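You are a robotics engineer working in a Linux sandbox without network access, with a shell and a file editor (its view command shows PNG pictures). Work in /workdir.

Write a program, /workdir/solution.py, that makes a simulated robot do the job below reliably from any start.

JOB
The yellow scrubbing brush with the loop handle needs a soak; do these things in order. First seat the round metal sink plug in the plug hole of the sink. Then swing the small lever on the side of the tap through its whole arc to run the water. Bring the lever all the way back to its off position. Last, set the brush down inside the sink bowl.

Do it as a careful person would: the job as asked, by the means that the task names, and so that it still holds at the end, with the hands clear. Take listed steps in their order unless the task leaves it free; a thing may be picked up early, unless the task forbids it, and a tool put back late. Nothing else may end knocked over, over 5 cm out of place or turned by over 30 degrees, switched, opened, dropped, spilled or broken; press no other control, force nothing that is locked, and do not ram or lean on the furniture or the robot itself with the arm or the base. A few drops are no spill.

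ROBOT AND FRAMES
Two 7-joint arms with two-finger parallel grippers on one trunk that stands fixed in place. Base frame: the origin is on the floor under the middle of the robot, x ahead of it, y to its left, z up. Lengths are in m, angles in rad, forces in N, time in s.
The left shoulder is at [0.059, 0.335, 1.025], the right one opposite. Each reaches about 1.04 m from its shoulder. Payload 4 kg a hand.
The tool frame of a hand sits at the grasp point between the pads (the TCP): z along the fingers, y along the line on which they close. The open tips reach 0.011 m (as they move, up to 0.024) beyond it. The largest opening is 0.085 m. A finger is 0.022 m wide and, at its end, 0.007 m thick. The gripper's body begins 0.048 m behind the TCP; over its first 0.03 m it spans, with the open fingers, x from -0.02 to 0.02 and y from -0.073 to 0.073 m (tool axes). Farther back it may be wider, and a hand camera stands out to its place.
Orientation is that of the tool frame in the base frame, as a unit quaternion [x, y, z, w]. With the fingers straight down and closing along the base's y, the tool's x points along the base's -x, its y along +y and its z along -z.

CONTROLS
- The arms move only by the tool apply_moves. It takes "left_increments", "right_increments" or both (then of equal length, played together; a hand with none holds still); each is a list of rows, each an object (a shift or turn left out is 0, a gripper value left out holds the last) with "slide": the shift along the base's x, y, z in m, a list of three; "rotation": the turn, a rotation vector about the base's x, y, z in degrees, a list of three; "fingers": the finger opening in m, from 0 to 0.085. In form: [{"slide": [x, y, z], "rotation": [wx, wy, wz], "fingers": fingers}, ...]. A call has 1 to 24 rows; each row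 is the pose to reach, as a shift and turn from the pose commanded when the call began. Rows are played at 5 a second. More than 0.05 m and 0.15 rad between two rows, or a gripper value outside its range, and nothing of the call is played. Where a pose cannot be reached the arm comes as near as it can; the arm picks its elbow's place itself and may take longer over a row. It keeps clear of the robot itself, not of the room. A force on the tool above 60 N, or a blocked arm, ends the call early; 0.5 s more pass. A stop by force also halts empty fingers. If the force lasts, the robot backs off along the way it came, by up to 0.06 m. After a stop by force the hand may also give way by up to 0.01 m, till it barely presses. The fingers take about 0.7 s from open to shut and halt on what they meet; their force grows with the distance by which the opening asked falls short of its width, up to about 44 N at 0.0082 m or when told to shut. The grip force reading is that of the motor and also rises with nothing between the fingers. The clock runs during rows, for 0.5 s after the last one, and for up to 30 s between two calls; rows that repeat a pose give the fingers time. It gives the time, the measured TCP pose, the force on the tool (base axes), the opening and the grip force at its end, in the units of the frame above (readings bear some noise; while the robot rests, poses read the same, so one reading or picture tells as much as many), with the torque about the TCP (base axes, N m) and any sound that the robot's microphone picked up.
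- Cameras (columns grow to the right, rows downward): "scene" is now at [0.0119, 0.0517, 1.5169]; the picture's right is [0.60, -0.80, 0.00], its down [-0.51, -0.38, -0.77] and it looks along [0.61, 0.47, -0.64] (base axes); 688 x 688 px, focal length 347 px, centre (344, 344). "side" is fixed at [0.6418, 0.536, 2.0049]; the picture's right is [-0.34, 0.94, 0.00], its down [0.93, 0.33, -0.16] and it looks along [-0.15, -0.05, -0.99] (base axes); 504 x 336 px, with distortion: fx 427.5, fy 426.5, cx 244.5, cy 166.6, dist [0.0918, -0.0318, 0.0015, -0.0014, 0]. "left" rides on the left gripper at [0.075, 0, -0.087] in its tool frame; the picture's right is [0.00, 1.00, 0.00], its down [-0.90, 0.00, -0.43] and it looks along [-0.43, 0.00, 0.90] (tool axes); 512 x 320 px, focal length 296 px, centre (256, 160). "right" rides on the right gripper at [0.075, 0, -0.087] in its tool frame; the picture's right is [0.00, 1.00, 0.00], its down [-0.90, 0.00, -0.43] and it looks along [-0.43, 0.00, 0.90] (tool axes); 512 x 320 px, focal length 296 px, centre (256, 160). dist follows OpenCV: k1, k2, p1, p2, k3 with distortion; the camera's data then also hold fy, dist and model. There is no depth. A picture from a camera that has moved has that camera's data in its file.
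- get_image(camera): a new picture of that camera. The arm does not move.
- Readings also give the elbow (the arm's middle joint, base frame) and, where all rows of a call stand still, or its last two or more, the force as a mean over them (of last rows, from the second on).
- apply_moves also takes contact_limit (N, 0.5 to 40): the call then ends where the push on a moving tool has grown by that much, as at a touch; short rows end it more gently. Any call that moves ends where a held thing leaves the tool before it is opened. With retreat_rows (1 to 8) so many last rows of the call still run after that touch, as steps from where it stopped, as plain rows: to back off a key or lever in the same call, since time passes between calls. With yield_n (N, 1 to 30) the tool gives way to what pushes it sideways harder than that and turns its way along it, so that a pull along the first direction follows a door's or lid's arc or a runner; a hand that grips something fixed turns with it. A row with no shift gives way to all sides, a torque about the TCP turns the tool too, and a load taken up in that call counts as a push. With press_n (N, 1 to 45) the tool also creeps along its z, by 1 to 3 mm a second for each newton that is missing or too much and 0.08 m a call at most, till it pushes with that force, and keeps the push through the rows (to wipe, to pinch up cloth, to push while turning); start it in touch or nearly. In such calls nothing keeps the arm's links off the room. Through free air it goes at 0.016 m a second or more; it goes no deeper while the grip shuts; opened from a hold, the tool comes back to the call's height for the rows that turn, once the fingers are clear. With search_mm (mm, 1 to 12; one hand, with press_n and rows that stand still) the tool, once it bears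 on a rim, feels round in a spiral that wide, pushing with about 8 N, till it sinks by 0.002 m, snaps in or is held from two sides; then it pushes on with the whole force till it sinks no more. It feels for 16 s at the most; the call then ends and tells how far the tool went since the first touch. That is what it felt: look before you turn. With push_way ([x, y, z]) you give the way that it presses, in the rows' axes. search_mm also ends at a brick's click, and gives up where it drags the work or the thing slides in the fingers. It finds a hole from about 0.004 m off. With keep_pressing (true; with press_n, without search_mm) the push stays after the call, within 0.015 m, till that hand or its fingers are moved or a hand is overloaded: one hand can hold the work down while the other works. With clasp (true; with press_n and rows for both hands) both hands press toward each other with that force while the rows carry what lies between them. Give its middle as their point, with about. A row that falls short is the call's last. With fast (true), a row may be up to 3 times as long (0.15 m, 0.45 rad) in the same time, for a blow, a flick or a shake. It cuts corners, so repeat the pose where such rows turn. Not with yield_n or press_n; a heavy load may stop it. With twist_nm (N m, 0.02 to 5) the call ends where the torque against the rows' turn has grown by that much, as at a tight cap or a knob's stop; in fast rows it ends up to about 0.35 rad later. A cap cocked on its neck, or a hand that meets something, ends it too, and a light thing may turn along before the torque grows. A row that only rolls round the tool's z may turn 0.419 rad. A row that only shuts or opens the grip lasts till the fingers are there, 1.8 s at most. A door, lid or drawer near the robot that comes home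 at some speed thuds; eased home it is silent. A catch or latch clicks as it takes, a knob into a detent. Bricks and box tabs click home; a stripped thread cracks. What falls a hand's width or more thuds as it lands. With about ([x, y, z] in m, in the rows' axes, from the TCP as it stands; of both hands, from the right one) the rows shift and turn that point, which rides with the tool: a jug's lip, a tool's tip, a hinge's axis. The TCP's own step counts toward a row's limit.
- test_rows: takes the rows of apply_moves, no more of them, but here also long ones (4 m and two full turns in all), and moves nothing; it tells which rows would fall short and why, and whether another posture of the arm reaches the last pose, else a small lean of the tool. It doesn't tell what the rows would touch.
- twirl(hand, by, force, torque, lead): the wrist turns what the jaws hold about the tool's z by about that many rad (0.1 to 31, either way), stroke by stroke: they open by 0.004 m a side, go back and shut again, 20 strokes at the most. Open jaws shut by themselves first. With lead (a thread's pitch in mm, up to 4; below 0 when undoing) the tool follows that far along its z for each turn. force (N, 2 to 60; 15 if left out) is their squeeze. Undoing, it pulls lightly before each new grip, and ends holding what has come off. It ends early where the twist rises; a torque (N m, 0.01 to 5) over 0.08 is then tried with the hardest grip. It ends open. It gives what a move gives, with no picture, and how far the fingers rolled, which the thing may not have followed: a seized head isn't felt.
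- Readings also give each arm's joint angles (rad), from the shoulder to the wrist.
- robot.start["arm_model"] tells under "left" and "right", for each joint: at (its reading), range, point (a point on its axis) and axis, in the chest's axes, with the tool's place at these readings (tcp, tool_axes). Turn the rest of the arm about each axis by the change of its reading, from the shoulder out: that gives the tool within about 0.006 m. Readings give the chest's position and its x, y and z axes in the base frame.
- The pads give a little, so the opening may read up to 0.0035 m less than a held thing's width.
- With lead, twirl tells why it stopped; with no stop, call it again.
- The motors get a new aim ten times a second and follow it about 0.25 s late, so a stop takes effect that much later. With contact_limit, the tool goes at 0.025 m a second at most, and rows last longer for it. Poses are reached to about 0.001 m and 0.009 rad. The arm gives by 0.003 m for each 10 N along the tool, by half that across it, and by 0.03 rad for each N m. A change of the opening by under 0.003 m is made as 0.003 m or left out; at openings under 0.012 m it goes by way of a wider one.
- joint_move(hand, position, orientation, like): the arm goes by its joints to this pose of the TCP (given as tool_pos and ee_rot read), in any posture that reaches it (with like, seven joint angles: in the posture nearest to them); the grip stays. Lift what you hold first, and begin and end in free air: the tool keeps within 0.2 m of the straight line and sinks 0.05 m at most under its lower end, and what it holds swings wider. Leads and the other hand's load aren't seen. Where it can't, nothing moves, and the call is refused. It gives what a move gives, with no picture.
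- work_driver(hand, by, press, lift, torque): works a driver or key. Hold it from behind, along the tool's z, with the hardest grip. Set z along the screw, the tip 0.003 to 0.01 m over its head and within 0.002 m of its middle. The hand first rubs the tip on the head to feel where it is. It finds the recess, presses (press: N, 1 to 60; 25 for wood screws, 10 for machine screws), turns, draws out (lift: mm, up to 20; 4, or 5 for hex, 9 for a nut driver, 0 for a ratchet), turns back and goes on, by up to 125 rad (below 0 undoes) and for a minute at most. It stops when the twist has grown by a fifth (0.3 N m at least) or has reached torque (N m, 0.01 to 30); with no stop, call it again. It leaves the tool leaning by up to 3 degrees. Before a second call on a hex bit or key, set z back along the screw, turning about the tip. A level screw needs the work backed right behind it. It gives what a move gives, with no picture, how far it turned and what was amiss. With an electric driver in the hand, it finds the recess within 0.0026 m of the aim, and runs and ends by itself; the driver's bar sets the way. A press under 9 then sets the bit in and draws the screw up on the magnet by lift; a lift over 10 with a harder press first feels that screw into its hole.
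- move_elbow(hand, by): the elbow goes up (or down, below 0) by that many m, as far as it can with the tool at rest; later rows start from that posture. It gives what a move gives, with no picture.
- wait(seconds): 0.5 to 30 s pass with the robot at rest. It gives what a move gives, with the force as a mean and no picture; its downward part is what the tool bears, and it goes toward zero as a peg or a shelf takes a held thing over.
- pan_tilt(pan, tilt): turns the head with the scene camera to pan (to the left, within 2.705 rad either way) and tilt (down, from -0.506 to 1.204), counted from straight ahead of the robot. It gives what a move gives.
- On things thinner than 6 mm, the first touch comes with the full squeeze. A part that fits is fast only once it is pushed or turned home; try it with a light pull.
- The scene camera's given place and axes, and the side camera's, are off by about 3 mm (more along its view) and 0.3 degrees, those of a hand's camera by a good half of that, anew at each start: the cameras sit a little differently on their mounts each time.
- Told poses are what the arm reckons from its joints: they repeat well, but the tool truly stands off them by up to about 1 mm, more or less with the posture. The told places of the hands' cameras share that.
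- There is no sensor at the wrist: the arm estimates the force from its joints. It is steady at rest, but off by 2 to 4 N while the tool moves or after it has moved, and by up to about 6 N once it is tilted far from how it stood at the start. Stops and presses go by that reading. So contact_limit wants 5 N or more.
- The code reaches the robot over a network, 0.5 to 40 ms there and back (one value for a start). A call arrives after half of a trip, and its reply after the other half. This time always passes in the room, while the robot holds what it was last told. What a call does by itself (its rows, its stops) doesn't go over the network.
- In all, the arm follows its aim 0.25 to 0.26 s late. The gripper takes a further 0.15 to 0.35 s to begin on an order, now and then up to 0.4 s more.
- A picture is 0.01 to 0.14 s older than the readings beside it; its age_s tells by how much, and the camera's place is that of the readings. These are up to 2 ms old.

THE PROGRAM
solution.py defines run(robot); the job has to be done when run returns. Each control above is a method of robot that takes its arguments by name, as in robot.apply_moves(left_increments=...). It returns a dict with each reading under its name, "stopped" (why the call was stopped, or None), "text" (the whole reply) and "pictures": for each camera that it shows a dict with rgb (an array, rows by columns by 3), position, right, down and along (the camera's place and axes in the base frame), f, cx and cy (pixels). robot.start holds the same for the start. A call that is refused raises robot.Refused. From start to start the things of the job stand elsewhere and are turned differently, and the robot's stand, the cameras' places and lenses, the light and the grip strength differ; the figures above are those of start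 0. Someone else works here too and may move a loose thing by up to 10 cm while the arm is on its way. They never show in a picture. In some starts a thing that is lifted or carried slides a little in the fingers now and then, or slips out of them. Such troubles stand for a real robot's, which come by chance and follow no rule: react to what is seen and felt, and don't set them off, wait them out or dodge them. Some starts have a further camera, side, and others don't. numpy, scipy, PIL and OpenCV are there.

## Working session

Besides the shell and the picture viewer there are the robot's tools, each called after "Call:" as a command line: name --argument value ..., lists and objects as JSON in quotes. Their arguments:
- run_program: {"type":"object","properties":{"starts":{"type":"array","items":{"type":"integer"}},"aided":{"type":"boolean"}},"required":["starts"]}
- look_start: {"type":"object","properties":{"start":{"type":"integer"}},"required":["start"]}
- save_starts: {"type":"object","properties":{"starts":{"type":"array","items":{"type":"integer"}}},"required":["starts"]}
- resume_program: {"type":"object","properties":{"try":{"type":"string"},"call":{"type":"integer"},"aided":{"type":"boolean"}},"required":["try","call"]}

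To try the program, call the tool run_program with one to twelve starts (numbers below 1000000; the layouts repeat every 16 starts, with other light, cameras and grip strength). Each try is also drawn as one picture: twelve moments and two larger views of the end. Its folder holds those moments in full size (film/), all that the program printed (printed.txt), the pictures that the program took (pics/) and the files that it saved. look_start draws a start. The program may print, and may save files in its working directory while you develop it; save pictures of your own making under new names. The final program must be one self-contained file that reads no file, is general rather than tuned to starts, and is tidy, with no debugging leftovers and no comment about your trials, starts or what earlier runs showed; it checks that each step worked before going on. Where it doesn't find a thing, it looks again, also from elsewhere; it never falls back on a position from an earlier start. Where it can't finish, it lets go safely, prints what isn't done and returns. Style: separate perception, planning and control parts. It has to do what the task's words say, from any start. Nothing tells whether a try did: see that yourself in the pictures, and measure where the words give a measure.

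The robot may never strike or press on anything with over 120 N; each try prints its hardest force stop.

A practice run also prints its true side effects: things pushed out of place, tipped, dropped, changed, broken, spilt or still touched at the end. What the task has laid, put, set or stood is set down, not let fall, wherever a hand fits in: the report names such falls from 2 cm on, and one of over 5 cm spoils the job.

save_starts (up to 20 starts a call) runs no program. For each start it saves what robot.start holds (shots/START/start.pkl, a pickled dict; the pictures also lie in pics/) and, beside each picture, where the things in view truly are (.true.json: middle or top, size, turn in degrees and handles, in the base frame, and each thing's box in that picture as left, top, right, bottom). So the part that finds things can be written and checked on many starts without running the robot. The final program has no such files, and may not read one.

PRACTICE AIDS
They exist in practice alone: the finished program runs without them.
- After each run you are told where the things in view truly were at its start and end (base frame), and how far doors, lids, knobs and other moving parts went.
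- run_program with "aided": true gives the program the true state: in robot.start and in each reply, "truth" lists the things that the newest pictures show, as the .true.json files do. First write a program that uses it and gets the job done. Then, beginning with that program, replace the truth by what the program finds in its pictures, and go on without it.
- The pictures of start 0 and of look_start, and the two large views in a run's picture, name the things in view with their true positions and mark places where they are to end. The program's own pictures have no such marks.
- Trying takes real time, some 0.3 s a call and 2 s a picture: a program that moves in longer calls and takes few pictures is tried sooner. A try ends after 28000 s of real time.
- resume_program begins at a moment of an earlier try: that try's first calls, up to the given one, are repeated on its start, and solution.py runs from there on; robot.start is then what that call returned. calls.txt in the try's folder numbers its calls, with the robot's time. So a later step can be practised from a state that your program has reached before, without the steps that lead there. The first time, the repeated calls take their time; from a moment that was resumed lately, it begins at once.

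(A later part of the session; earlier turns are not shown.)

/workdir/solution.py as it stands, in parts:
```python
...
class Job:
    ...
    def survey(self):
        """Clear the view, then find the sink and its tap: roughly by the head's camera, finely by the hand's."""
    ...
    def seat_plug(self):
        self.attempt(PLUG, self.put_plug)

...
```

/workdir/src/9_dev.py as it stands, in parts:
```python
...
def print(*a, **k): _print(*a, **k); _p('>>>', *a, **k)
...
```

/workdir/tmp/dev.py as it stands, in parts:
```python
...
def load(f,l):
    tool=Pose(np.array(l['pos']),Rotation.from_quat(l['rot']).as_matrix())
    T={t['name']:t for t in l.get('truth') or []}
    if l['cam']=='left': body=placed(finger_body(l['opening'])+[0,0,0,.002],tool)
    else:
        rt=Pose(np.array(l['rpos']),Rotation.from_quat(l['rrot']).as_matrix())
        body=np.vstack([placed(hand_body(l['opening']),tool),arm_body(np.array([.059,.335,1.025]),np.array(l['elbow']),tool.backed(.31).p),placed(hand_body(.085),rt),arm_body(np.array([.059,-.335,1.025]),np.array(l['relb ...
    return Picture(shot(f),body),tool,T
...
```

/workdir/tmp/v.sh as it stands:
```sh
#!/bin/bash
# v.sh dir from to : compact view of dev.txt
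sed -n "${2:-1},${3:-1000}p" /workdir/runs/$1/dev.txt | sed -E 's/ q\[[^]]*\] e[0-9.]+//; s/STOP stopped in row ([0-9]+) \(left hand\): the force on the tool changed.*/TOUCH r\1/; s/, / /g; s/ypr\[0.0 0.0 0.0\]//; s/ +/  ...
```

View /workdir/runs/027_start229/film.png

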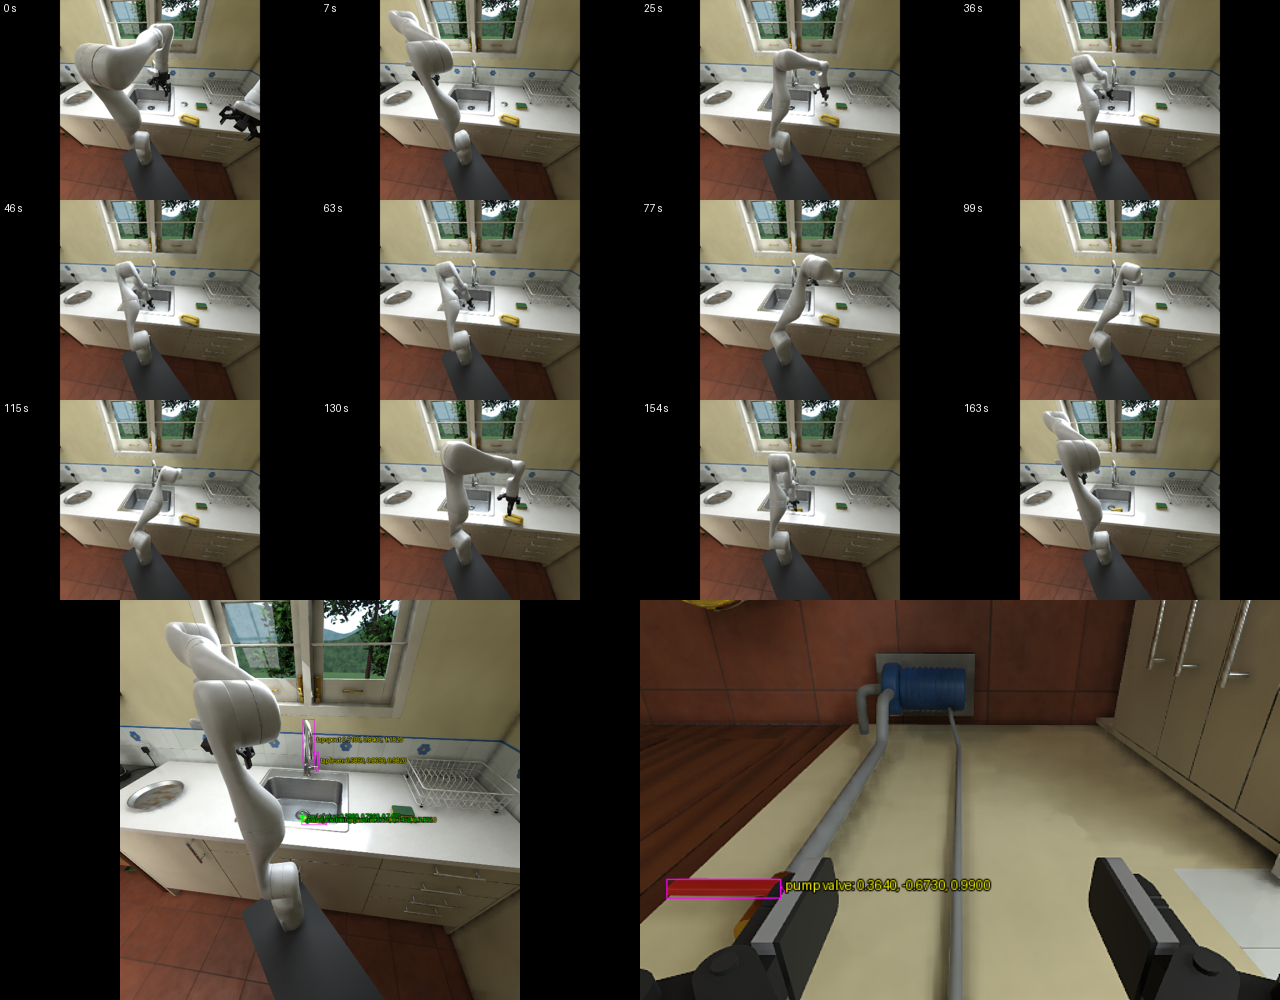

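```bash
cd /workdir && ls runs/027_start229/pics runs/026_start218/pics runs/027_start226/pics | grep -v json | tr '\n' ' '; echo; cat tmp/mont.py; cat src/9_dev.py; cat build.sh; cat tmp/wind.py | head -30
```

```text
runs/026_start218/pics: 000_left.png 000_right.png 000_scene.png 000_side.png 005_scene.png 009_left.png 012_left.png 016_left.png 019_left.png 024_left.png 031_left.png 035_left.png 038_left.png 043_left.png 050_left.png 053_left.png 069_left.png 073_left.png 076_left.png 091_left.png 107_left.png 111_left.png 114_left.png 119_left.png 133_left.png  runs/027_start226/pics: 000_left.png 000_right.png 000_scene.png 000_side.png 005_scene.png 008_left.png 012_left.png 016_left.png 019_left.png 024_left.png 031_left.png 034_left.png 050_left.png 054_left.png 057_left.png 073_left.png 089_left.png 093_left.png 096_left.png 101_left.png 114_left.png  runs/027_start229/pics: 000_left.png 000_right.png 000_scene.png 000_side.png 005_scene.png 008_left.png 012_left.png 016_left.png 019_left.png 024_left.png 031_left.png 034_left.png 063_left.png 067_left.png 070_left.png 087_left.png 103_left.png 106_left.png 110_left.png 113_left.png 117_left.png 121_left.png 133_left.png 
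import sys
from PIL import Image, ImageDraw
out,cols,scale=sys.argv[1],int(sys.argv[2]),float(sys.argv[3]); fs=sys.argv[4:]
ims=[Image.open(f).convert('RGB') for f in fs]
w=int(max(i.width for i in ims)*scale);h=int(max(i.height for i in ims)*scale)
M=Image.new('RGB',(w*cols,h*((len(ims)+cols-1)//cols)))
for k,(f,i) in enumerate(zip(fs,ims)):
    i=i.resize((int(i.width*scale),int(i.height*scale)),Image.LANCZOS); ImageDraw.Draw(i).text((3,3),'/'.join(f.split('/')[-3:]),fill=(255,0,255))
    M.paste(i,((k%cols)*w,(k//cols)*h))
M.save(out)


# ---- DEV ONLY
import json as _json, time as _time, sys as _sys
_L = {'n': 0, 'truth': {}, 'log': []}
_call = Link.call
_F = open('dev.txt', 'w'); _print = print
def _p(*a, **k): _print(*a, **k, file=_F); _F.flush()
def print(*a, **k): _print(*a, **k); _p('>>>', *a, **k)
def _r(v, k=1): return np.round(np.array(v, float), k).tolist()
def _dcall(self, name, **a):
    r = _call(self, name, **a); _L['n'] += 1
    _L['truth'] = {t['name']: t for t in r.get('truth') or []} or _L['truth']
    fr = _sys._getframe(1); names = []
    while fr and len(names) < (6 if name in ('get_image', 'wait') else 5): names.append(fr.f_code.co_name); fr = fr.f_back
    who = '<'.join(n for n in names[1:] if n not in ('follow', 'move', 'run', 'attempt', '<module>', 'hand', 'head'))
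    if name == 'get_image':
        r0, r = r, self.readings
        _L['log'].append(dict(cam=a['camera'], who=who, t=r['time'], opening=r['left_opening'], pos=r['left_tool_pos'], rot=r['left_ee_rot'], elbow=r['left_elbow'], rpos=r['right_tool_pos'], rrot=r['right_ee_rot'], relbow=r['right_elbow'], truth=r.get('truth')))
        _json.dump(_L['log'], open('log.json', 'w'))
        _p(f"  [{_L['n']}] pic {len(_L['log'])} {a['camera']} {who}"); r = r0
    elif name != 'wait':
        X_ = [l for l in r['text'].split('\n') if not l.startswith(('left_', 'right_', 'chest', 'head', 'time', 'left j', 'right j', 'stopped in'))]
        _p(f"  [{_L['n']}] t{r['time']} {who} {r['left_tool_pos']} F{r['left_force']} op{r['left_opening']} q{_r(r['left_joint angles'])} e{r['left_elbow'][2]}", ('STOP ' + r['stopped'][:130]) if r['stopped'] else '', ('TEXT ' + str(X_)) if X_ else '')
    return r
Link.call = _dcall
def _wrap(name, key=None):
    f = globals()[name]
    def g(*a, **k):
        t = _time.process_time(); out = f(*a, **k); o = out
        if isinstance(o, list): _p('   ', name, 'others', [round(float(x[1]), 2) for x in o[1:5]], end=''); o = o[0] if o else (None, 0)
        T = _L['truth'].get(key); e = ''
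        if isinstance(o[0], Pose):
            row = row_of(o[0]); d = f'{_r(row[:3], 4)} ypr{_r(np.degrees(row[3:]))}'
            if T:
                c = o[0].at({'plug': [0, 0, .0135], 'scrubbing brush': [0, 0, .042]}.get(key, [0, 0, 0]))
                e = f"ERR {_r((c - T.get('centre', T.get('top'))) * 1000)} yaw {T.get('yaw')} tilt {T.get('tilt')}"
        else:
            d = None if o[0] is None else round(float(np.degrees(o[0])), 1); e = f"true {T.get('now')}" if T else ''
        _p(f'    = {name} {d} m={float(o[1]):.2f} {e} ({_time.process_time() - t:.1f}s)')
        return out
    globals()[name] = g
for _n, _k in dict(find_sink='kitchen sink plug hole', refine_sink='kitchen sink plug hole', find_drain='kitchen sink plug hole', find_tap=None, find_spout='tap spout', find_lever='tap lever', find_plugs='plug', track_plug='plug', find_brushes='scrubbing brush').items(): _wrap(_n, _k)
PLUG = PLUG._replace(find=find_plugs); BRUSH = BRUSH._replace(find=find_brushes)

_la = lever_angle
def lever_angle(tap, p):
    a = _la(tap, p); _p('      tool angle', round(float(np.degrees(a)), 2)); return a
#!/bin/bash
cd /workdir
if [ "$1" = final ]; then cat src/[1-6]_*.py > solution.py; else cat src/[1-6]_*.py src/9_dev.py $2 > solution.py; fi
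python3 -c "import ast;ast.parse(open('solution.py').read())"

# ---- DEV experiment: leave the shoulder wound up, so that go() has to unwind it
_survey = Job.survey
def _wound_survey(self):
    self.other_arm.rest(rad(-5))
    a = self.arm; out = (a.aim.p - a.shoulder) * [1, 1, 0]; rows = []
    for share in np.arange(1, 8) / 9:
        sw = turn(UP, rad(60) * share); pl = a.shoulder + sw @ (out + share * (0.33 * unit(out) - out)); pl[2] = a.aim.p[2]
        rows += straight(rows[-1] if rows else a.aim, Pose(pl, sw @ a.aim.R))
    a.play(rows); a.aim = a.pose
    S = Pose(np.array([.398, .766, .74]), turn(UP, rad(-45)))
    self.planner.set_sink(S, Pose(S.at(TAP_ON_SINK), S.R), rad(20))
    self.go(resting_pose(a.shoulder, rad(100)))
    print('after wound go', a.reading('joint angles').round(2))
    raise Trouble('experiment over')
Job.survey = _wound_survey
```

```bash
cd /workdir && python3 tmp/mont.py tmp/m.png 3 1 runs/027_start229/pics/031_left.png runs/027_start229/pics/034_left.png runs/027_start229/pics/063_left.png runs/026_start218/pics/050_left.png runs/026_start218/pics/053_left.png runs/026_start218/pics/069_left.png runs/027_start226/pics/031_left.png runs/027_start226/pics/034_left.png runs/027_start226/pics/050_left.png
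cat > tmp/seatlog.py <<'EOF'

# ---- DEV experiment: stop after the plug
def run(robot):
    job = Job(robot)
    job.survey(); job.seat_plug()
EOF
./build.sh dev tmp/seatlog.py
```

```text
(no output)
```

View /workdir/tmp/m.png

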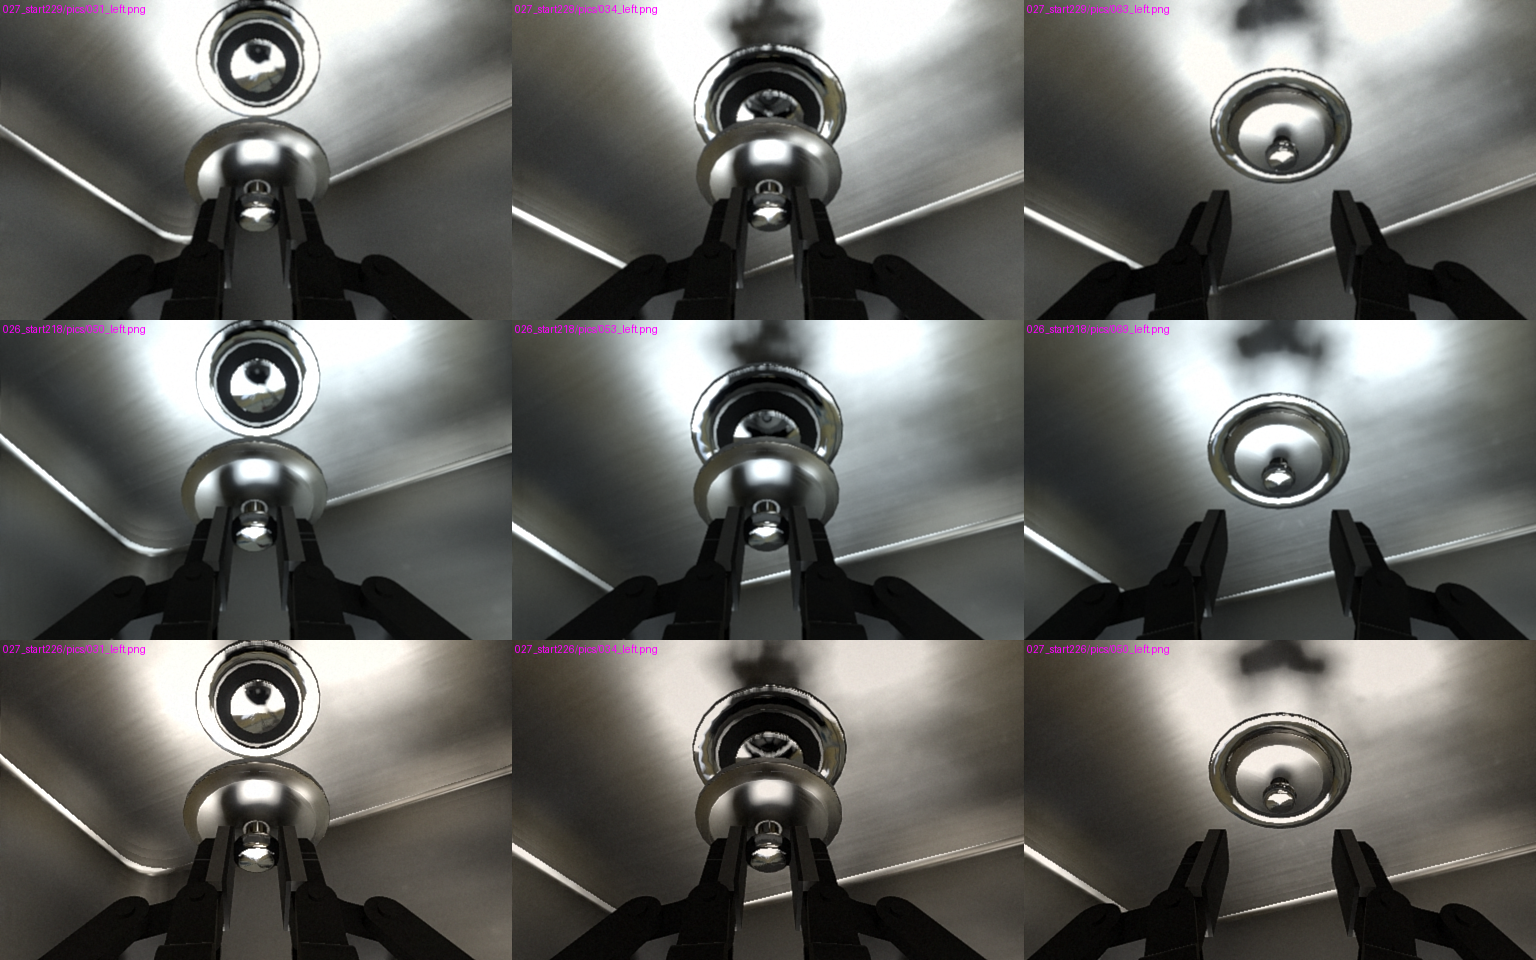

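Call:
run_program --starts '[229,218,226]' --aided true

```text
start 229: the program ran to its end; ended at 73 s after 55 calls; force stops 0; side effects: none; picture: runs/028_start229/film.png
truly, at the start (base frame, m): plug middle [0.602, 0.448, 0.923], turned -87.0 degrees; kitchen sink plug hole top [0.398, 0.766, 0.74], turned -45.0 degrees; tap lever middle [0.585, 0.869, 0.982], turned to -0.0 degrees (shut 0.0, open 40.0); scrubbing brush middle [0.45, 0.283, 0.952], turned 117.0 degrees; sink bowl inside top [0.377, 0.745, 0.74], turned -45.0 degrees; tap spout middle [0.51, 0.84, 1.182], turned to 20.0 degrees (shut 0.0, open 60.0)
truly, at the end (base frame, m): plug middle [0.397, 0.765, 0.755], turned -32.0 degrees; kitchen sink plug hole top [0.398, 0.766, 0.74], turned -45.0 degrees; tap lever middle [0.585, 0.869, 0.982], turned to -0.0 degrees (shut 0.0, open 40.0); scrubbing brush middle [0.45, 0.283, 0.952], turned 117.0 degrees; sink bowl inside top [0.377, 0.745, 0.74], turned -45.0 degrees; tap spout middle [0.51, 0.84, 1.182], turned to 20.0 degrees (shut 0.0, open 60.0); pump valve middle [0.364, -0.673, 0.99], turned to -0.0 degrees (shut 0.0, open 90.0)
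truly, parts that move: tap lever turns from 0 (shut) to 40 (open) degrees: -0 at the start, -0 to -0 on the way, -0 at the end; tap spout turns from 0 (shut) to 60 (open) degrees: 20 at the start, 20 to 20 on the way, 20 at the end; top drawer slides from 0 (shut) to 475 (open) mm: 0 at the start, 0 to 0 on the way, 0 at the end; pump valve turns from 0 (shut) to 90 (open) degrees: -0 at the start, -0 to -0 on the way, -0 at the end
The plug is pressed in 0.1 mm off centre and holds under a light pull.

start 218: the program ran to its end; ended at 57 s after 41 calls; force stops 0; side effects: none; picture: runs/028_start218/film.png
truly, at the start (base frame, m): plug middle [0.56, 0.406, 0.923], turned -111.0 degrees; kitchen sink plug hole top [0.398, 0.766, 0.74], turned -45.0 degrees; tap lever middle [0.585, 0.869, 0.982], turned to -0.0 degrees (shut 0.0, open 40.0); scrubbing brush middle [0.694, 0.102, 0.952], turned -147.0 degrees; sink bowl inside top [0.377, 0.745, 0.74], turned -45.0 degrees; sponge middle [0.632, 0.313, 0.926]
truly, at the end (base frame, m): plug middle [0.395, 0.765, 0.754], turned -64.0 degrees; kitchen sink plug hole top [0.398, 0.766, 0.74], turned -45.0 degrees; tap lever middle [0.585, 0.869, 0.982], turned to -0.0 degrees (shut 0.0, open 40.0); scrubbing brush middle [0.694, 0.102, 0.952], turned -147.0 degrees; sink bowl inside top [0.377, 0.745, 0.74], turned -45.0 degrees; tap spout middle [0.51, 0.84, 1.182], turned to 20.0 degrees (shut 0.0, open 60.0); pump valve middle [0.364, -0.673, 0.99], turned to -0.0 degrees (shut 0.0, open 90.0)
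truly, parts that move: tap lever turns from 0 (shut) to 40 (open) degrees: -0 at the start, -0 to -0 on the way, -0 at the end; tap spout turns from 0 (shut) to 60 (open) degrees: 20 at the start, 20 to 20 on the way, 20 at the end; top drawer slides from 0 (shut) to 475 (open) mm: 0 at the start, 0 to 0 on the way, 0 at the end; pump valve turns from 0 (shut) to 90 (open) degrees: -0 at the start, -0 to -0 on the way, -0 at the end
The plug is pressed in 2.8 mm off centre and holds under a light pull.

start 226: the program ran to its end; ended at 57 s after 41 calls; force stops 0; side effects: none; picture: runs/028_start226/film.png
truly, at the start (base frame, m): plug middle [0.467, 0.382, 0.923], turned -5.0 degrees; kitchen sink plug hole top [0.398, 0.766, 0.74], turned -45.0 degrees; tap lever middle [0.585, 0.869, 0.982], turned to -0.0 degrees (shut 0.0, open 40.0); scrubbing brush middle [0.54, 0.227, 0.952], turned -104.0 degrees; sink bowl inside top [0.377, 0.745, 0.74], turned -45.0 degrees; tap spout middle [0.51, 0.84, 1.182], turned to 20.0 degrees (shut 0.0, open 60.0)
truly, at the end (base frame, m): plug middle [0.397, 0.766, 0.754], turned 55.0 degrees; kitchen sink plug hole top [0.398, 0.766, 0.74], turned -45.0 degrees; tap lever middle [0.585, 0.869, 0.982], turned to -0.0 degrees (shut 0.0, open 40.0); scrubbing brush middle [0.54, 0.227, 0.952], turned -104.0 degrees; sink bowl inside top [0.377, 0.745, 0.74], turned -45.0 degrees; tap spout middle [0.51, 0.84, 1.182], turned to 20.0 degrees (shut 0.0, open 60.0); pump valve middle [0.364, -0.673, 0.99], turned to -0.0 degrees (shut 0.0, open 90.0)
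truly, parts that move: tap lever turns from 0 (shut) to 40 (open) degrees: -0 at the start, -0 to -0 on the way, -0 at the end; tap spout turns from 0 (shut) to 60 (open) degrees: 20 at the start, 20 to 20 on the way, 20 at the end; pump valve turns from 0 (shut) to 90 (open) degrees: -0 at the start, -0 to -0 on the way, -0 at the end
The plug is pressed in 0.6 mm off centre and holds under a light pull.
```

```bash
cd /workdir && cp tmp/final_v4.py solution.py && for s in 229 218 226; do echo "== $s"; tmp/v.sh 028_start$s 1 1000 200 | grep -n "" | sed -n '/find_drain/,$p' | cut -d: -f2- ; done
```

```text
== 229
 = find_drain [0.3984 0.7665 0.7394] ypr[-45.0 0.0 0.0] m=0.00 ERR [0.4 0.5 -0.6] yaw -45.0 tilt None (0.0s)
 find_plugs others [0.37 0.37 0.37 0.32] = find_plugs [0.6047 0.4478 0.9094] m=0.72 ERR [2.7 -0.2 -0.1] yaw -87.0 tilt 0 (0.3s)
 [14] t22.6 approach<pick_up [0.5875 0.4546 0.999] F[-1.0 -0.5 0.1] op0.0454 
 [16] pic 5 left approach<pick_up<seat_plug
 = find_drain [0.3984 0.7665 0.7394] ypr[-45.0 0.0 0.0] m=0.00 ERR [0.4 0.5 -0.6] yaw -45.0 tilt None (0.0s)
 find_plugs others [0.78 0.78 0.18 0.11] = find_plugs [0.6042 0.4483 0.9094] m=0.78 ERR [2.2 0.3 -0.1] yaw -87.0 tilt 0 (0.3s)
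 [17] t24.6 approach<pick_up [0.5875 0.4546 0.9992] F[-1.0 -0.4 0.1] op0.0454 
 [18] t27.4 feel<approach<pick_up [0.6003 0.4491 0.9463] F[-0.9 -0.4 -0.6] op0.0454 
 [20] pic 6 left still_there<approach<pick_up
 [21] t30.1 approach<pick_up [0.5857 0.455 1.004] F[-1.1 -1.1 -0.7] op0.0454 
 [22] t31.5 travel<go<search [0.4878 0.4835 1.1033] F[-0.2 -1.4 -1.0] op0.0853 
 [24] pic 7 left search<pick_up<seat_plug
 = find_drain [0.3984 0.7665 0.7394] ypr[-45.0 0.0 0.0] m=0.00 ERR [0.4 0.5 -0.6] yaw -45.0 tilt None (0.0s)
 find_plugs others [0.72 0.31 0.25 0.24] = find_plugs [0.5585 0.3708 0.9094] m=0.72 ERR [2.5 0.8 -0.1] yaw -83.0 tilt 0 (0.4s)
 [25] t34.1 travel<go<approach [0.5055 0.4012 1.0593] F[-1.5 -0.4 -0.5] op0.0853 
 [27] pic 8 left approach<pick_up<seat_plug
 = find_drain [0.3984 0.7665 0.7394] ypr[-45.0 0.0 0.0] m=0.00 ERR [0.4 0.5 -0.6] yaw -45.0 tilt None (0.0s)
 find_plugs others [0.4 0.35 0.35 0.35] = find_plugs [0.5584 0.37 0.9094] m=0.76 ERR [2.4 -0.0 -0.1] yaw -83.0 tilt 0 (0.3s)
 [28] t37.1 approach<pick_up [0.5426 0.3792 0.9996] F[-1.1 -0.2 -0.1] op0.0454 
 [30] pic 9 left approach<pick_up<seat_plug
 = find_drain [0.3984 0.7665 0.7394] ypr[-45.0 0.0 0.0] m=0.00 ERR [0.4 0.5 -0.6] yaw -45.0 tilt None (0.0s)
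 find_plugs others [0.78 0.25 0.23 0.2] = find_plugs [0.5586 0.3698 0.9094] m=0.78 ERR [2.6 -0.2 -0.1] yaw -83.0 tilt 0 (0.3s)
 [31] t39.1 approach<pick_up [0.5426 0.3792 0.9994] F[-1.0 -0.2 0.0] op0.0454 
 [32] t41.8 feel<approach<pick_up [0.555 0.3712 0.9459] F[-1.7 -1.2 1.1] op0.0454 
 [34] pic 10 left still_there<approach<pick_up
 [35] t44.2 grip<pick_up<seat_plug [0.5551 0.3716 0.9461] F[-1.7 -0.9 1.0] op0.0209 
 [36] t46.3 pick_up [0.5547 0.3704 0.9951] F[-1.2 -0.4 -0.8] op0.0209 
 [37] t52.0 travel<go<carry [0.4042 0.7678 0.8859] F[-0.2 -2.3 -0.6] op0.0209 
 [39] pic 11 left put_plug<seat_plug
 = find_drain [0.399 0.7674 0.7394] ypr[-45.0 0.0 0.0] m=0.97 ERR [1.0 1.4 -0.6] yaw -45.0 tilt None (0.1s)
 = track_plug [0.4068 0.7695 0.849] ypr[50.8 0.0 0.1] m=0.73 ERR [0.9 1.4 -0.5] yaw -32.0 tilt 0 (0.1s)
 [40] t54.5 lower_plug<put_plug [0.3958 0.7644 0.8256] F[-2.0 -0.2 -1.3] op0.0209 
 [42] pic 12 left put_plug<seat_plug
 = track_plug [0.3994 0.7666 0.7888] ypr[50.8 0.0 0.1] m=0.68 ERR [1.4 1.5 -1.7] yaw -32.0 tilt 0 (0.1s)
 [43] t56.5 lower_plug<put_plug [0.3956 0.7646 0.7901] F[0.4 -2.0 -0.6] op0.0209 
 [44] t57.2 nudge<put_plug<seat_plug [0.3955 0.7647 0.7904] F[0.3 -2.0 -0.4] op0.0209 
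 [45] t60.5 feel<put_plug<seat_plug [0.3964 0.7657 0.7766] F[-0.8 -1.0 -0.5] op0.0209 TOUCH r14
 [46] t62.6 nudge<press_down<press_plug_home<put_plug [0.3964 0.7662 0.7739] F[-3.4 -3.6 18.7] op0.0209 
 [47] t64.5 nudge<press_down<press_plug_home<put_plug [0.3969 0.7663 0.7729] F[-8.6 -9.9 39.0] op0.0209 
 [48] t65.4 nudge<press_down<press_plug_home<put_plug [0.3969 0.7663 0.7729] F[-9.3 -11.0 42.3] op0.0209 
 [49] t67.1 nudge<press_down<press_plug_home<put_plug [0.3969 0.7663 0.7729] F[0.5 0.8 0.5] op0.0209 
 [50] t68.0 nudge<resists_pull<press_plug_home<put_plug [0.3954 0.7645 0.7745] F[-0.8 -1.4 -4.9] op0.0209 
 [51] t69.0 nudge<resists_pull<press_plug_home<put_plug [0.3964 0.7657 0.7748] F[0.0 -0.4 2.6] op0.0209 
 [52] t70.3 release<put_plug<seat_plug [0.3959 0.765 0.7733] F[-0.5 -1.6 -0.6] op0.0454 
 [53] t72.1 put_plug [0.3816 0.7604 0.8305] F[-1.7 -1.1 -0.4] op0.0454 
 [55] pic 13 left put_plug<seat_plug
 = find_drain [0.4038 0.7702 0.7394] ypr[-45.0 0.0 0.0] m=0.52 ERR [5.8 4.2 -0.6] yaw -45.0 tilt None (0.1s)
>>> The plug is pressed in 0.1 mm off centre and holds under a light pull.
== 218
 = find_drain [0.3967 0.7633 0.7417] ypr[-45.1 0.0 0.0] m=0.00 ERR [-1.3 -2.7 1.7] yaw -45.0 tilt None (0.0s)
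 find_plugs others [0.39 0.32 0.3 0.27] = find_plugs [0.5587 0.4047 0.9117] m=0.72 ERR [-1.3 -1.3 2.2] yaw -111.0 tilt 0 (0.3s)
 [14] t23.0 approach<pick_up [0.5427 0.4122 1.0024] F[-1.2 1.7 1.0] op0.0452 
 [16] pic 5 left approach<pick_up<seat_plug
 = find_drain [0.3967 0.7633 0.7417] ypr[-45.1 0.0 0.0] m=0.00 ERR [-1.3 -2.7 1.7] yaw -45.0 tilt None (0.0s)
 find_plugs others [0.32 0.32 0.3 0.23] = find_plugs [0.5593 0.4048 0.9117] m=0.76 ERR [-0.7 -1.2 2.2] yaw -111.0 tilt 0 (0.3s)
 [17] t25.0 approach<pick_up [0.5436 0.4128 1.0022] F[-1.2 1.7 0.9] op0.0452 
 [18] t27.9 feel<approach<pick_up [0.5565 0.4062 0.9483] F[-0.8 1.4 0.0] op0.0452 
 [20] pic 6 left still_there<approach<pick_up
 [21] t30.3 grip<pick_up<seat_plug [0.5564 0.4064 0.9487] F[-0.9 1.8 0.6] op0.0208 
 [22] t31.7 pick_up [0.5567 0.4062 0.9989] F[-1.2 0.2 0.9] op0.0208 
 [23] t36.5 travel<go<carry [0.4044 0.7657 0.8883] F[-2.0 1.2 -0.9] op0.0208 
 [25] pic 7 left put_plug<seat_plug
 = find_drain [0.397 0.7637 0.7417] ypr[-45.1 0.0 0.0] m=0.96 ERR [-1.0 -2.3 1.7] yaw -45.0 tilt None (0.1s)
 = track_plug [0.4064 0.7649 0.8512] ypr[46.4 0.0 0.0] m=0.76 ERR [-1.6 -2.1 1.7] yaw -65.0 tilt 0 (0.1s)
 [26] t38.9 lower_plug<put_plug [0.3957 0.7632 0.8287] F[-2.1 2.4 -0.5] op0.0208 
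 [28] pic 8 left put_plug<seat_plug
 = track_plug [0.3988 0.7632 0.7919] ypr[46.4 0.0 0.0] m=0.71 ERR [-0.2 -1.8 1.4] yaw -65.0 tilt 0 (0.1s)
 [29] t41.0 lower_plug<put_plug [0.3942 0.7631 0.7929] F[0.2 1.8 0.9] op0.0208 
 [30] t41.6 nudge<put_plug<seat_plug [0.3934 0.7638 0.7928] F[0.5 1.6 0.3] op0.0208 
 [31] t44.8 feel<put_plug<seat_plug [0.3937 0.7643 0.7796] F[-1.2 2.8 -0.1] op0.0208 TOUCH r13
 [32] t46.9 nudge<press_down<press_plug_home<put_plug [0.394 0.7648 0.7781] F[-5.5 -2.3 20.0] op0.0208 
 [33] t48.8 nudge<press_down<press_plug_home<put_plug [0.3952 0.7651 0.7729] F[-7.5 -6.1 33.6] op0.0208 
 [34] t49.9 nudge<press_down<press_plug_home<put_plug [0.3952 0.7651 0.7729] F[-9.5 -8.4 42.4] op0.0208 
 [35] t51.6 nudge<press_down<press_plug_home<put_plug [0.3949 0.7649 0.773] F[0.5 3.2 0.9] op0.0208 
 [36] t52.5 nudge<resists_pull<press_plug_home<put_plug [0.3931 0.7639 0.7737] F[-0.3 2.8 -4.1] op0.0208 
 [37] t53.4 nudge<resists_pull<press_plug_home<put_plug [0.3931 0.7639 0.7739] F[-1.5 1.1 -0.3] op0.0208 
 [38] t54.5 release<put_plug<seat_plug [0.3935 0.7643 0.7735] F[-0.8 1.8 1.2] op0.0449 
 [39] t55.8 put_plug [0.3792 0.7592 0.8312] F[-0.8 1.0 -0.9] op0.0449 
 [41] pic 9 left put_plug<seat_plug
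 = find_drain [0.3983 0.7646 0.7417] ypr[-45.1 0.0 0.0] m=0.49 ERR [0.3 -1.4 1.7] yaw -45.0 tilt None (0.1s)
>>> The plug is pressed in 2.8 mm off centre and holds under a light pull.
== 226
 = find_drain [0.3955 0.7642 0.7406] ypr[-45.0 0.0 0.0] m=0.00 ERR [-2.5 -1.8 0.6] yaw -45.0 tilt None (0.0s)
 find_plugs others [0.31 0.26 0.2 0.19] = find_plugs [0.4664 0.3829 0.9106] m=0.68 ERR [-0.6 0.9 1.1] yaw -5.0 tilt 0 (0.3s)
 [14] t23.5 approach<pick_up [0.4521 0.3954 1.0011] F[-2.6 -3.1 0.7] op0.0451 
 [16] pic 5 left approach<pick_up<seat_plug
 = find_drain [0.3955 0.7642 0.7406] ypr[-45.0 0.0 0.0] m=0.00 ERR [-2.5 -1.8 0.6] yaw -45.0 tilt None (0.0s)
 find_plugs others [0.27 0.19 0.16 0.16] = find_plugs [0.4668 0.3829 0.9106] m=0.72 ERR [-0.2 0.9 1.1] yaw -5.0 tilt 0 (0.3s)
 [17] t25.5 approach<pick_up [0.4521 0.3954 1.0012] F[-2.5 -3.1 0.7] op0.0451 
 [18] t28.3 feel<approach<pick_up [0.464 0.3857 0.9486] F[0.0 -1.8 0.7] op0.0451 
 [20] pic 6 left still_there<approach<pick_up
 [21] t31.5 grip<pick_up<seat_plug [0.4639 0.3855 0.9485] F[-0.1 -2.2 0.6] op0.0199 
 [22] t32.8 pick_up [0.464 0.3854 0.9981] F[0.8 -3.0 -2.0] op0.0199 
 [23] t36.8 travel<go<carry [0.4017 0.7666 0.888] F[-0.6 -2.0 0.1] op0.0199 
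 [25] pic 7 left put_plug<seat_plug
 = find_drain [0.3966 0.7659 0.7406] ypr[-45.0 0.0 0.0] m=0.99 ERR [-1.4 -0.1 0.6] yaw -45.0 tilt None (0.1s)
 = track_plug [0.4046 0.7679 0.851] ypr[58.5 -0.0 -0.2] m=0.72 ERR [-1.5 -0.1 1.5] yaw 54.0 tilt 0 (0.1s)
 [26] t39.3 lower_plug<put_plug [0.3944 0.7644 0.8274] F[-1.3 -2.1 1.0] op0.0199 
 [28] pic 8 left put_plug<seat_plug
 = track_plug [0.3976 0.7658 0.7911] ypr[58.9 0.0 -0.2] m=0.66 ERR [-1.5 -0.2 1.6] yaw 55.0 tilt 0 (0.1s)
 [29] t41.4 lower_plug<put_plug [0.3937 0.7639 0.7919] F[-0.4 -1.0 -1.2] op0.0199 
 [30] t42.1 nudge<put_plug<seat_plug [0.3936 0.7659 0.7918] F[-1.4 -0.8 -2.3] op0.0199 
 [31] t45.2 feel<put_plug<seat_plug [0.3941 0.7662 0.7795] F[-0.3 -0.4 -2.8] op0.0199 TOUCH r13
 [32] t47.3 nudge<press_down<press_plug_home<put_plug [0.3944 0.7663 0.7782] F[-4.7 -6.1 19.2] op0.0199 
 [33] t49.1 nudge<press_down<press_plug_home<put_plug [0.3952 0.7669 0.7732] F[-5.9 -7.7 31.1] op0.0199 
 [34] t50.2 nudge<press_down<press_plug_home<put_plug [0.3952 0.7669 0.7732] F[-7.7 -10.0 39.6] op0.0199 
 [35] t51.7 nudge<press_down<press_plug_home<put_plug [0.3951 0.7667 0.7733] F[0.9 1.5 -0.8] op0.0199 
 [36] t52.7 nudge<resists_pull<press_plug_home<put_plug [0.3943 0.7653 0.7736] F[0.5 2.4 -5.5] op0.0199 
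 [37] t53.6 nudge<resists_pull<press_plug_home<put_plug [0.3942 0.7652 0.7736] F[-1.3 0.4 -1.7] op0.0199 
 [38] t54.7 release<put_plug<seat_plug [0.3943 0.7653 0.7737] F[-1.2 0.2 -0.9] op0.0456 
 [39] t56.0 put_plug [0.3786 0.7594 0.8311] F[1.7 -1.9 -3.6] op0.0456 
 [41] pic 9 left put_plug<seat_plug
 = find_drain [0.4012 0.7692 0.7406] ypr[-45.0 0.0 0.0] m=0.46 ERR [3.2 3.2 0.6] yaw -45.0 tilt None (0.1s)
>>> The plug is pressed in 0.6 mm off centre and holds under a light pull.
```

```bash
cd /workdir && python3 - <<'EOF'
import json
for s in (229,218,226):
    L=json.load(open(f'runs/028_start{s}/log.json'))
    print(s,[t for t in L[-1]['truth'] if t['name'] in('plug','kitchen sink plug hole')])
EOF
python3 tmp/mont.py tmp/m.png 4 0.75 $(for d in runs/026_start* runs/027_start*; do ls $d/pics/*_left.png | tail -1; done)
```

```text
229 [{'name': 'plug', 'centre': [0.397, 0.765, 0.755], 'size': [0.068, 0.068, 0.027], 'yaw': -32.0, 'tilt': 1, 'foot_top_z': [0.741, 0.769], 'handles': [[0.397, 0.765, 0.764]]}, {'name': 'kitchen sink plug hole', 'top': [0.398, 0.766, 0.74], 'size': [0.024, 0.024], 'yaw': -45.0}]
218 [{'name': 'plug', 'centre': [0.395, 0.765, 0.754], 'size': [0.068, 0.068, 0.027], 'yaw': -64.0, 'tilt': 1, 'foot_top_z': [0.74, 0.768], 'handles': [[0.395, 0.765, 0.763]]}, {'name': 'kitchen sink plug hole', 'top': [0.398, 0.766, 0.74], 'size': [0.024, 0.024], 'yaw': -45.0}]
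226 [{'name': 'plug', 'centre': [0.397, 0.766, 0.754], 'size': [0.068, 0.068, 0.027], 'yaw': 55.0, 'tilt': 0, 'foot_top_z': [0.74, 0.768], 'handles': [[0.397, 0.766, 0.763]]}, {'name': 'kitchen sink plug hole', 'top': [0.398, 0.766, 0.74], 'size': [0.024, 0.024], 'yaw': -45.0}]
```

View /workdir/tmp/m.png

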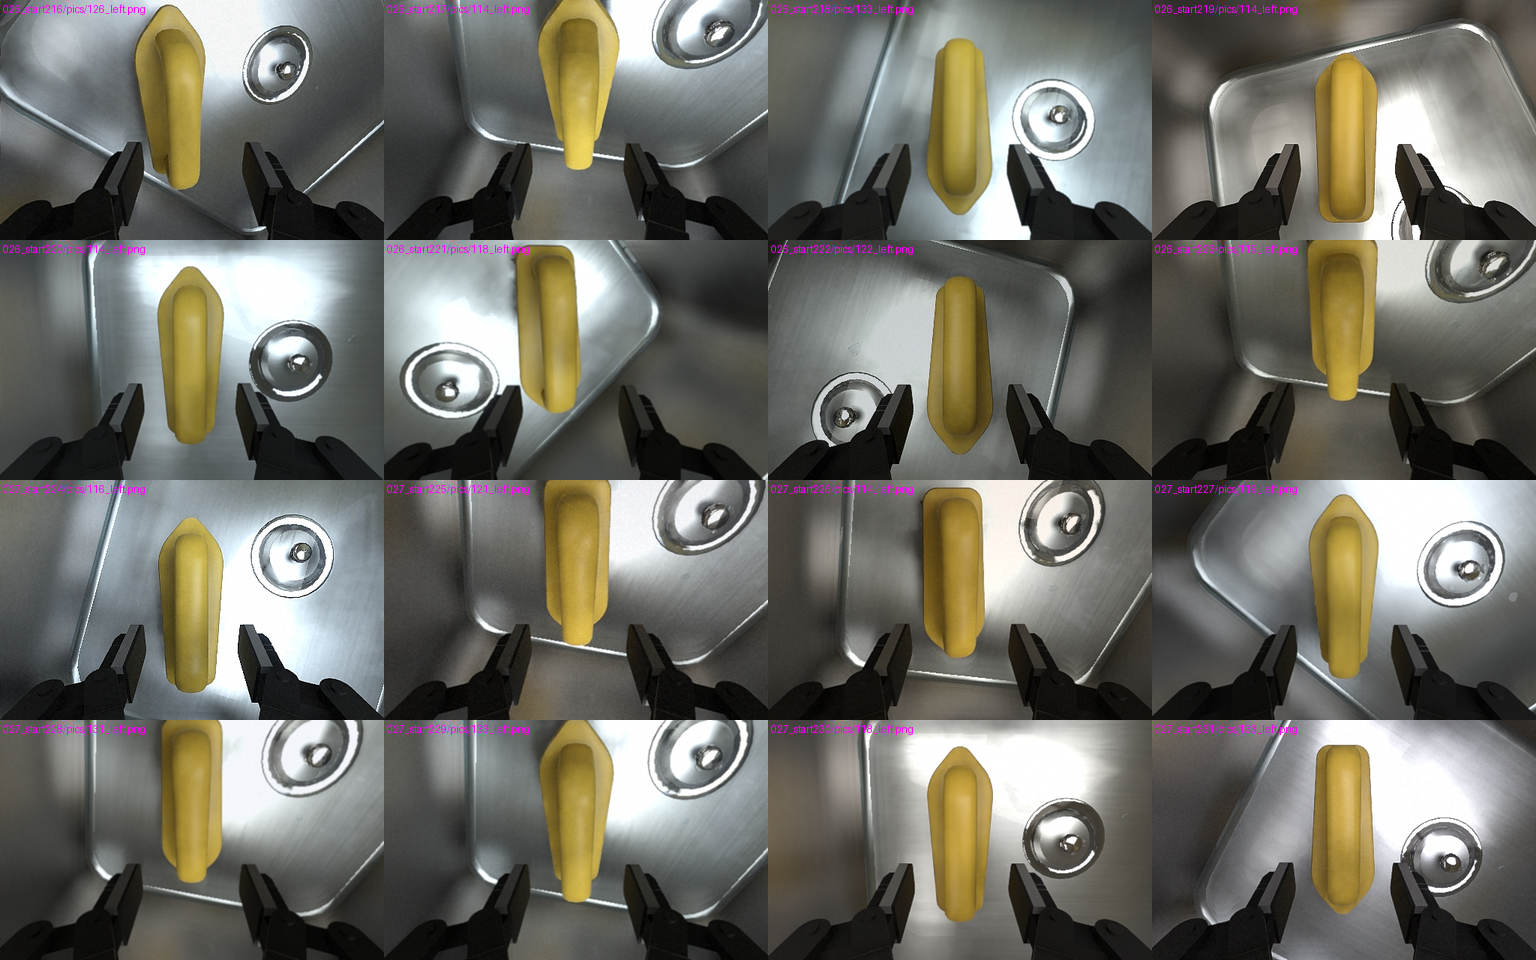

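```bash
cd /workdir && ls runs/027_start229/film; cat runs/027_start229/pics/133_left.json; python3 - <<'EOF'
import glob, json, numpy as np, cv2
from PIL import Image
def load(f):
    d=json.load(open(f[:-4]+'.json')); return np.array(Image.open(f).convert('RGB')).astype(float), d
for d in sorted(glob.glob('runs/026_start*')+glob.glob('runs/027_start*')):
    fs=sorted(glob.glob(d+'/film/*.png'))
    print(d, [f.split('/')[-1] for f in fs][-4:])
    break
EOF
```

```text
00_0s.png
01_7s.png
02_25s.png
03_36s.png
04_46s.png
05_63s.png
06_77s.png
07_99s.png
08_115s.png
09_130s.png
10_154s.png
11_163s.png
{"position": [0.3019, 0.6939, 0.9534], "right": [0.5058, 0.8626, 0.001], "down": [0.7141, -0.4195, 0.5603], "along": [0.4839, -0.2826, -0.8283], "f": 296.0, "cx": 256.0, "cy": 160.0, "age_s": 0.108}runs/026_start216 ['08_109s.png', '09_122s.png', '10_148s.png', '11_160s.png']
```

```bash
cd /workdir && python3 - <<'EOF'
import glob, json, numpy as np, cv2
from PIL import Image, ImageDraw
tiles=[]
for d in sorted(glob.glob('runs/026_start*')+glob.glob('runs/027_start*')):
    j=json.load(open(d+'/pics/005_scene.json'))
    R=np.column_stack([j['right'],j['down'],j['along']]); 
    hole=np.array([.363,.801,.74]) if d[-3:] in('227',) else np.array([.398,.766,.74])
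    l=(hole-j['position'])@R; px=np.array([j['cx'],j['cy']])+j['f']*l[:2]/l[2]
    fs=sorted(glob.glob(d+'/film/*.png'))
    row=[]
    for f in (fs[1],fs[-1]):
        im=Image.open(f).convert('RGB'); s=im.width/688
        c=im.crop([int(s*(px[0]-55)),int(s*(px[1]-55)),int(s*(px[0]+65)),int(s*(px[1]+25))]).resize((360,240),Image.BICUBIC)
        ImageDraw.Draw(c).text((3,3),d[-3:]+' '+f.split('_')[-1],fill=(255,0,255)); row.append(c)
    tiles+=row
M=Image.new('RGB',(360*4,240*8))
for k,t in enumerate(tiles): M.paste(t,((k%4)*360,(k//4)*240))
M.save('tmp/m.png')
EOF
```

```text
(no output)
```

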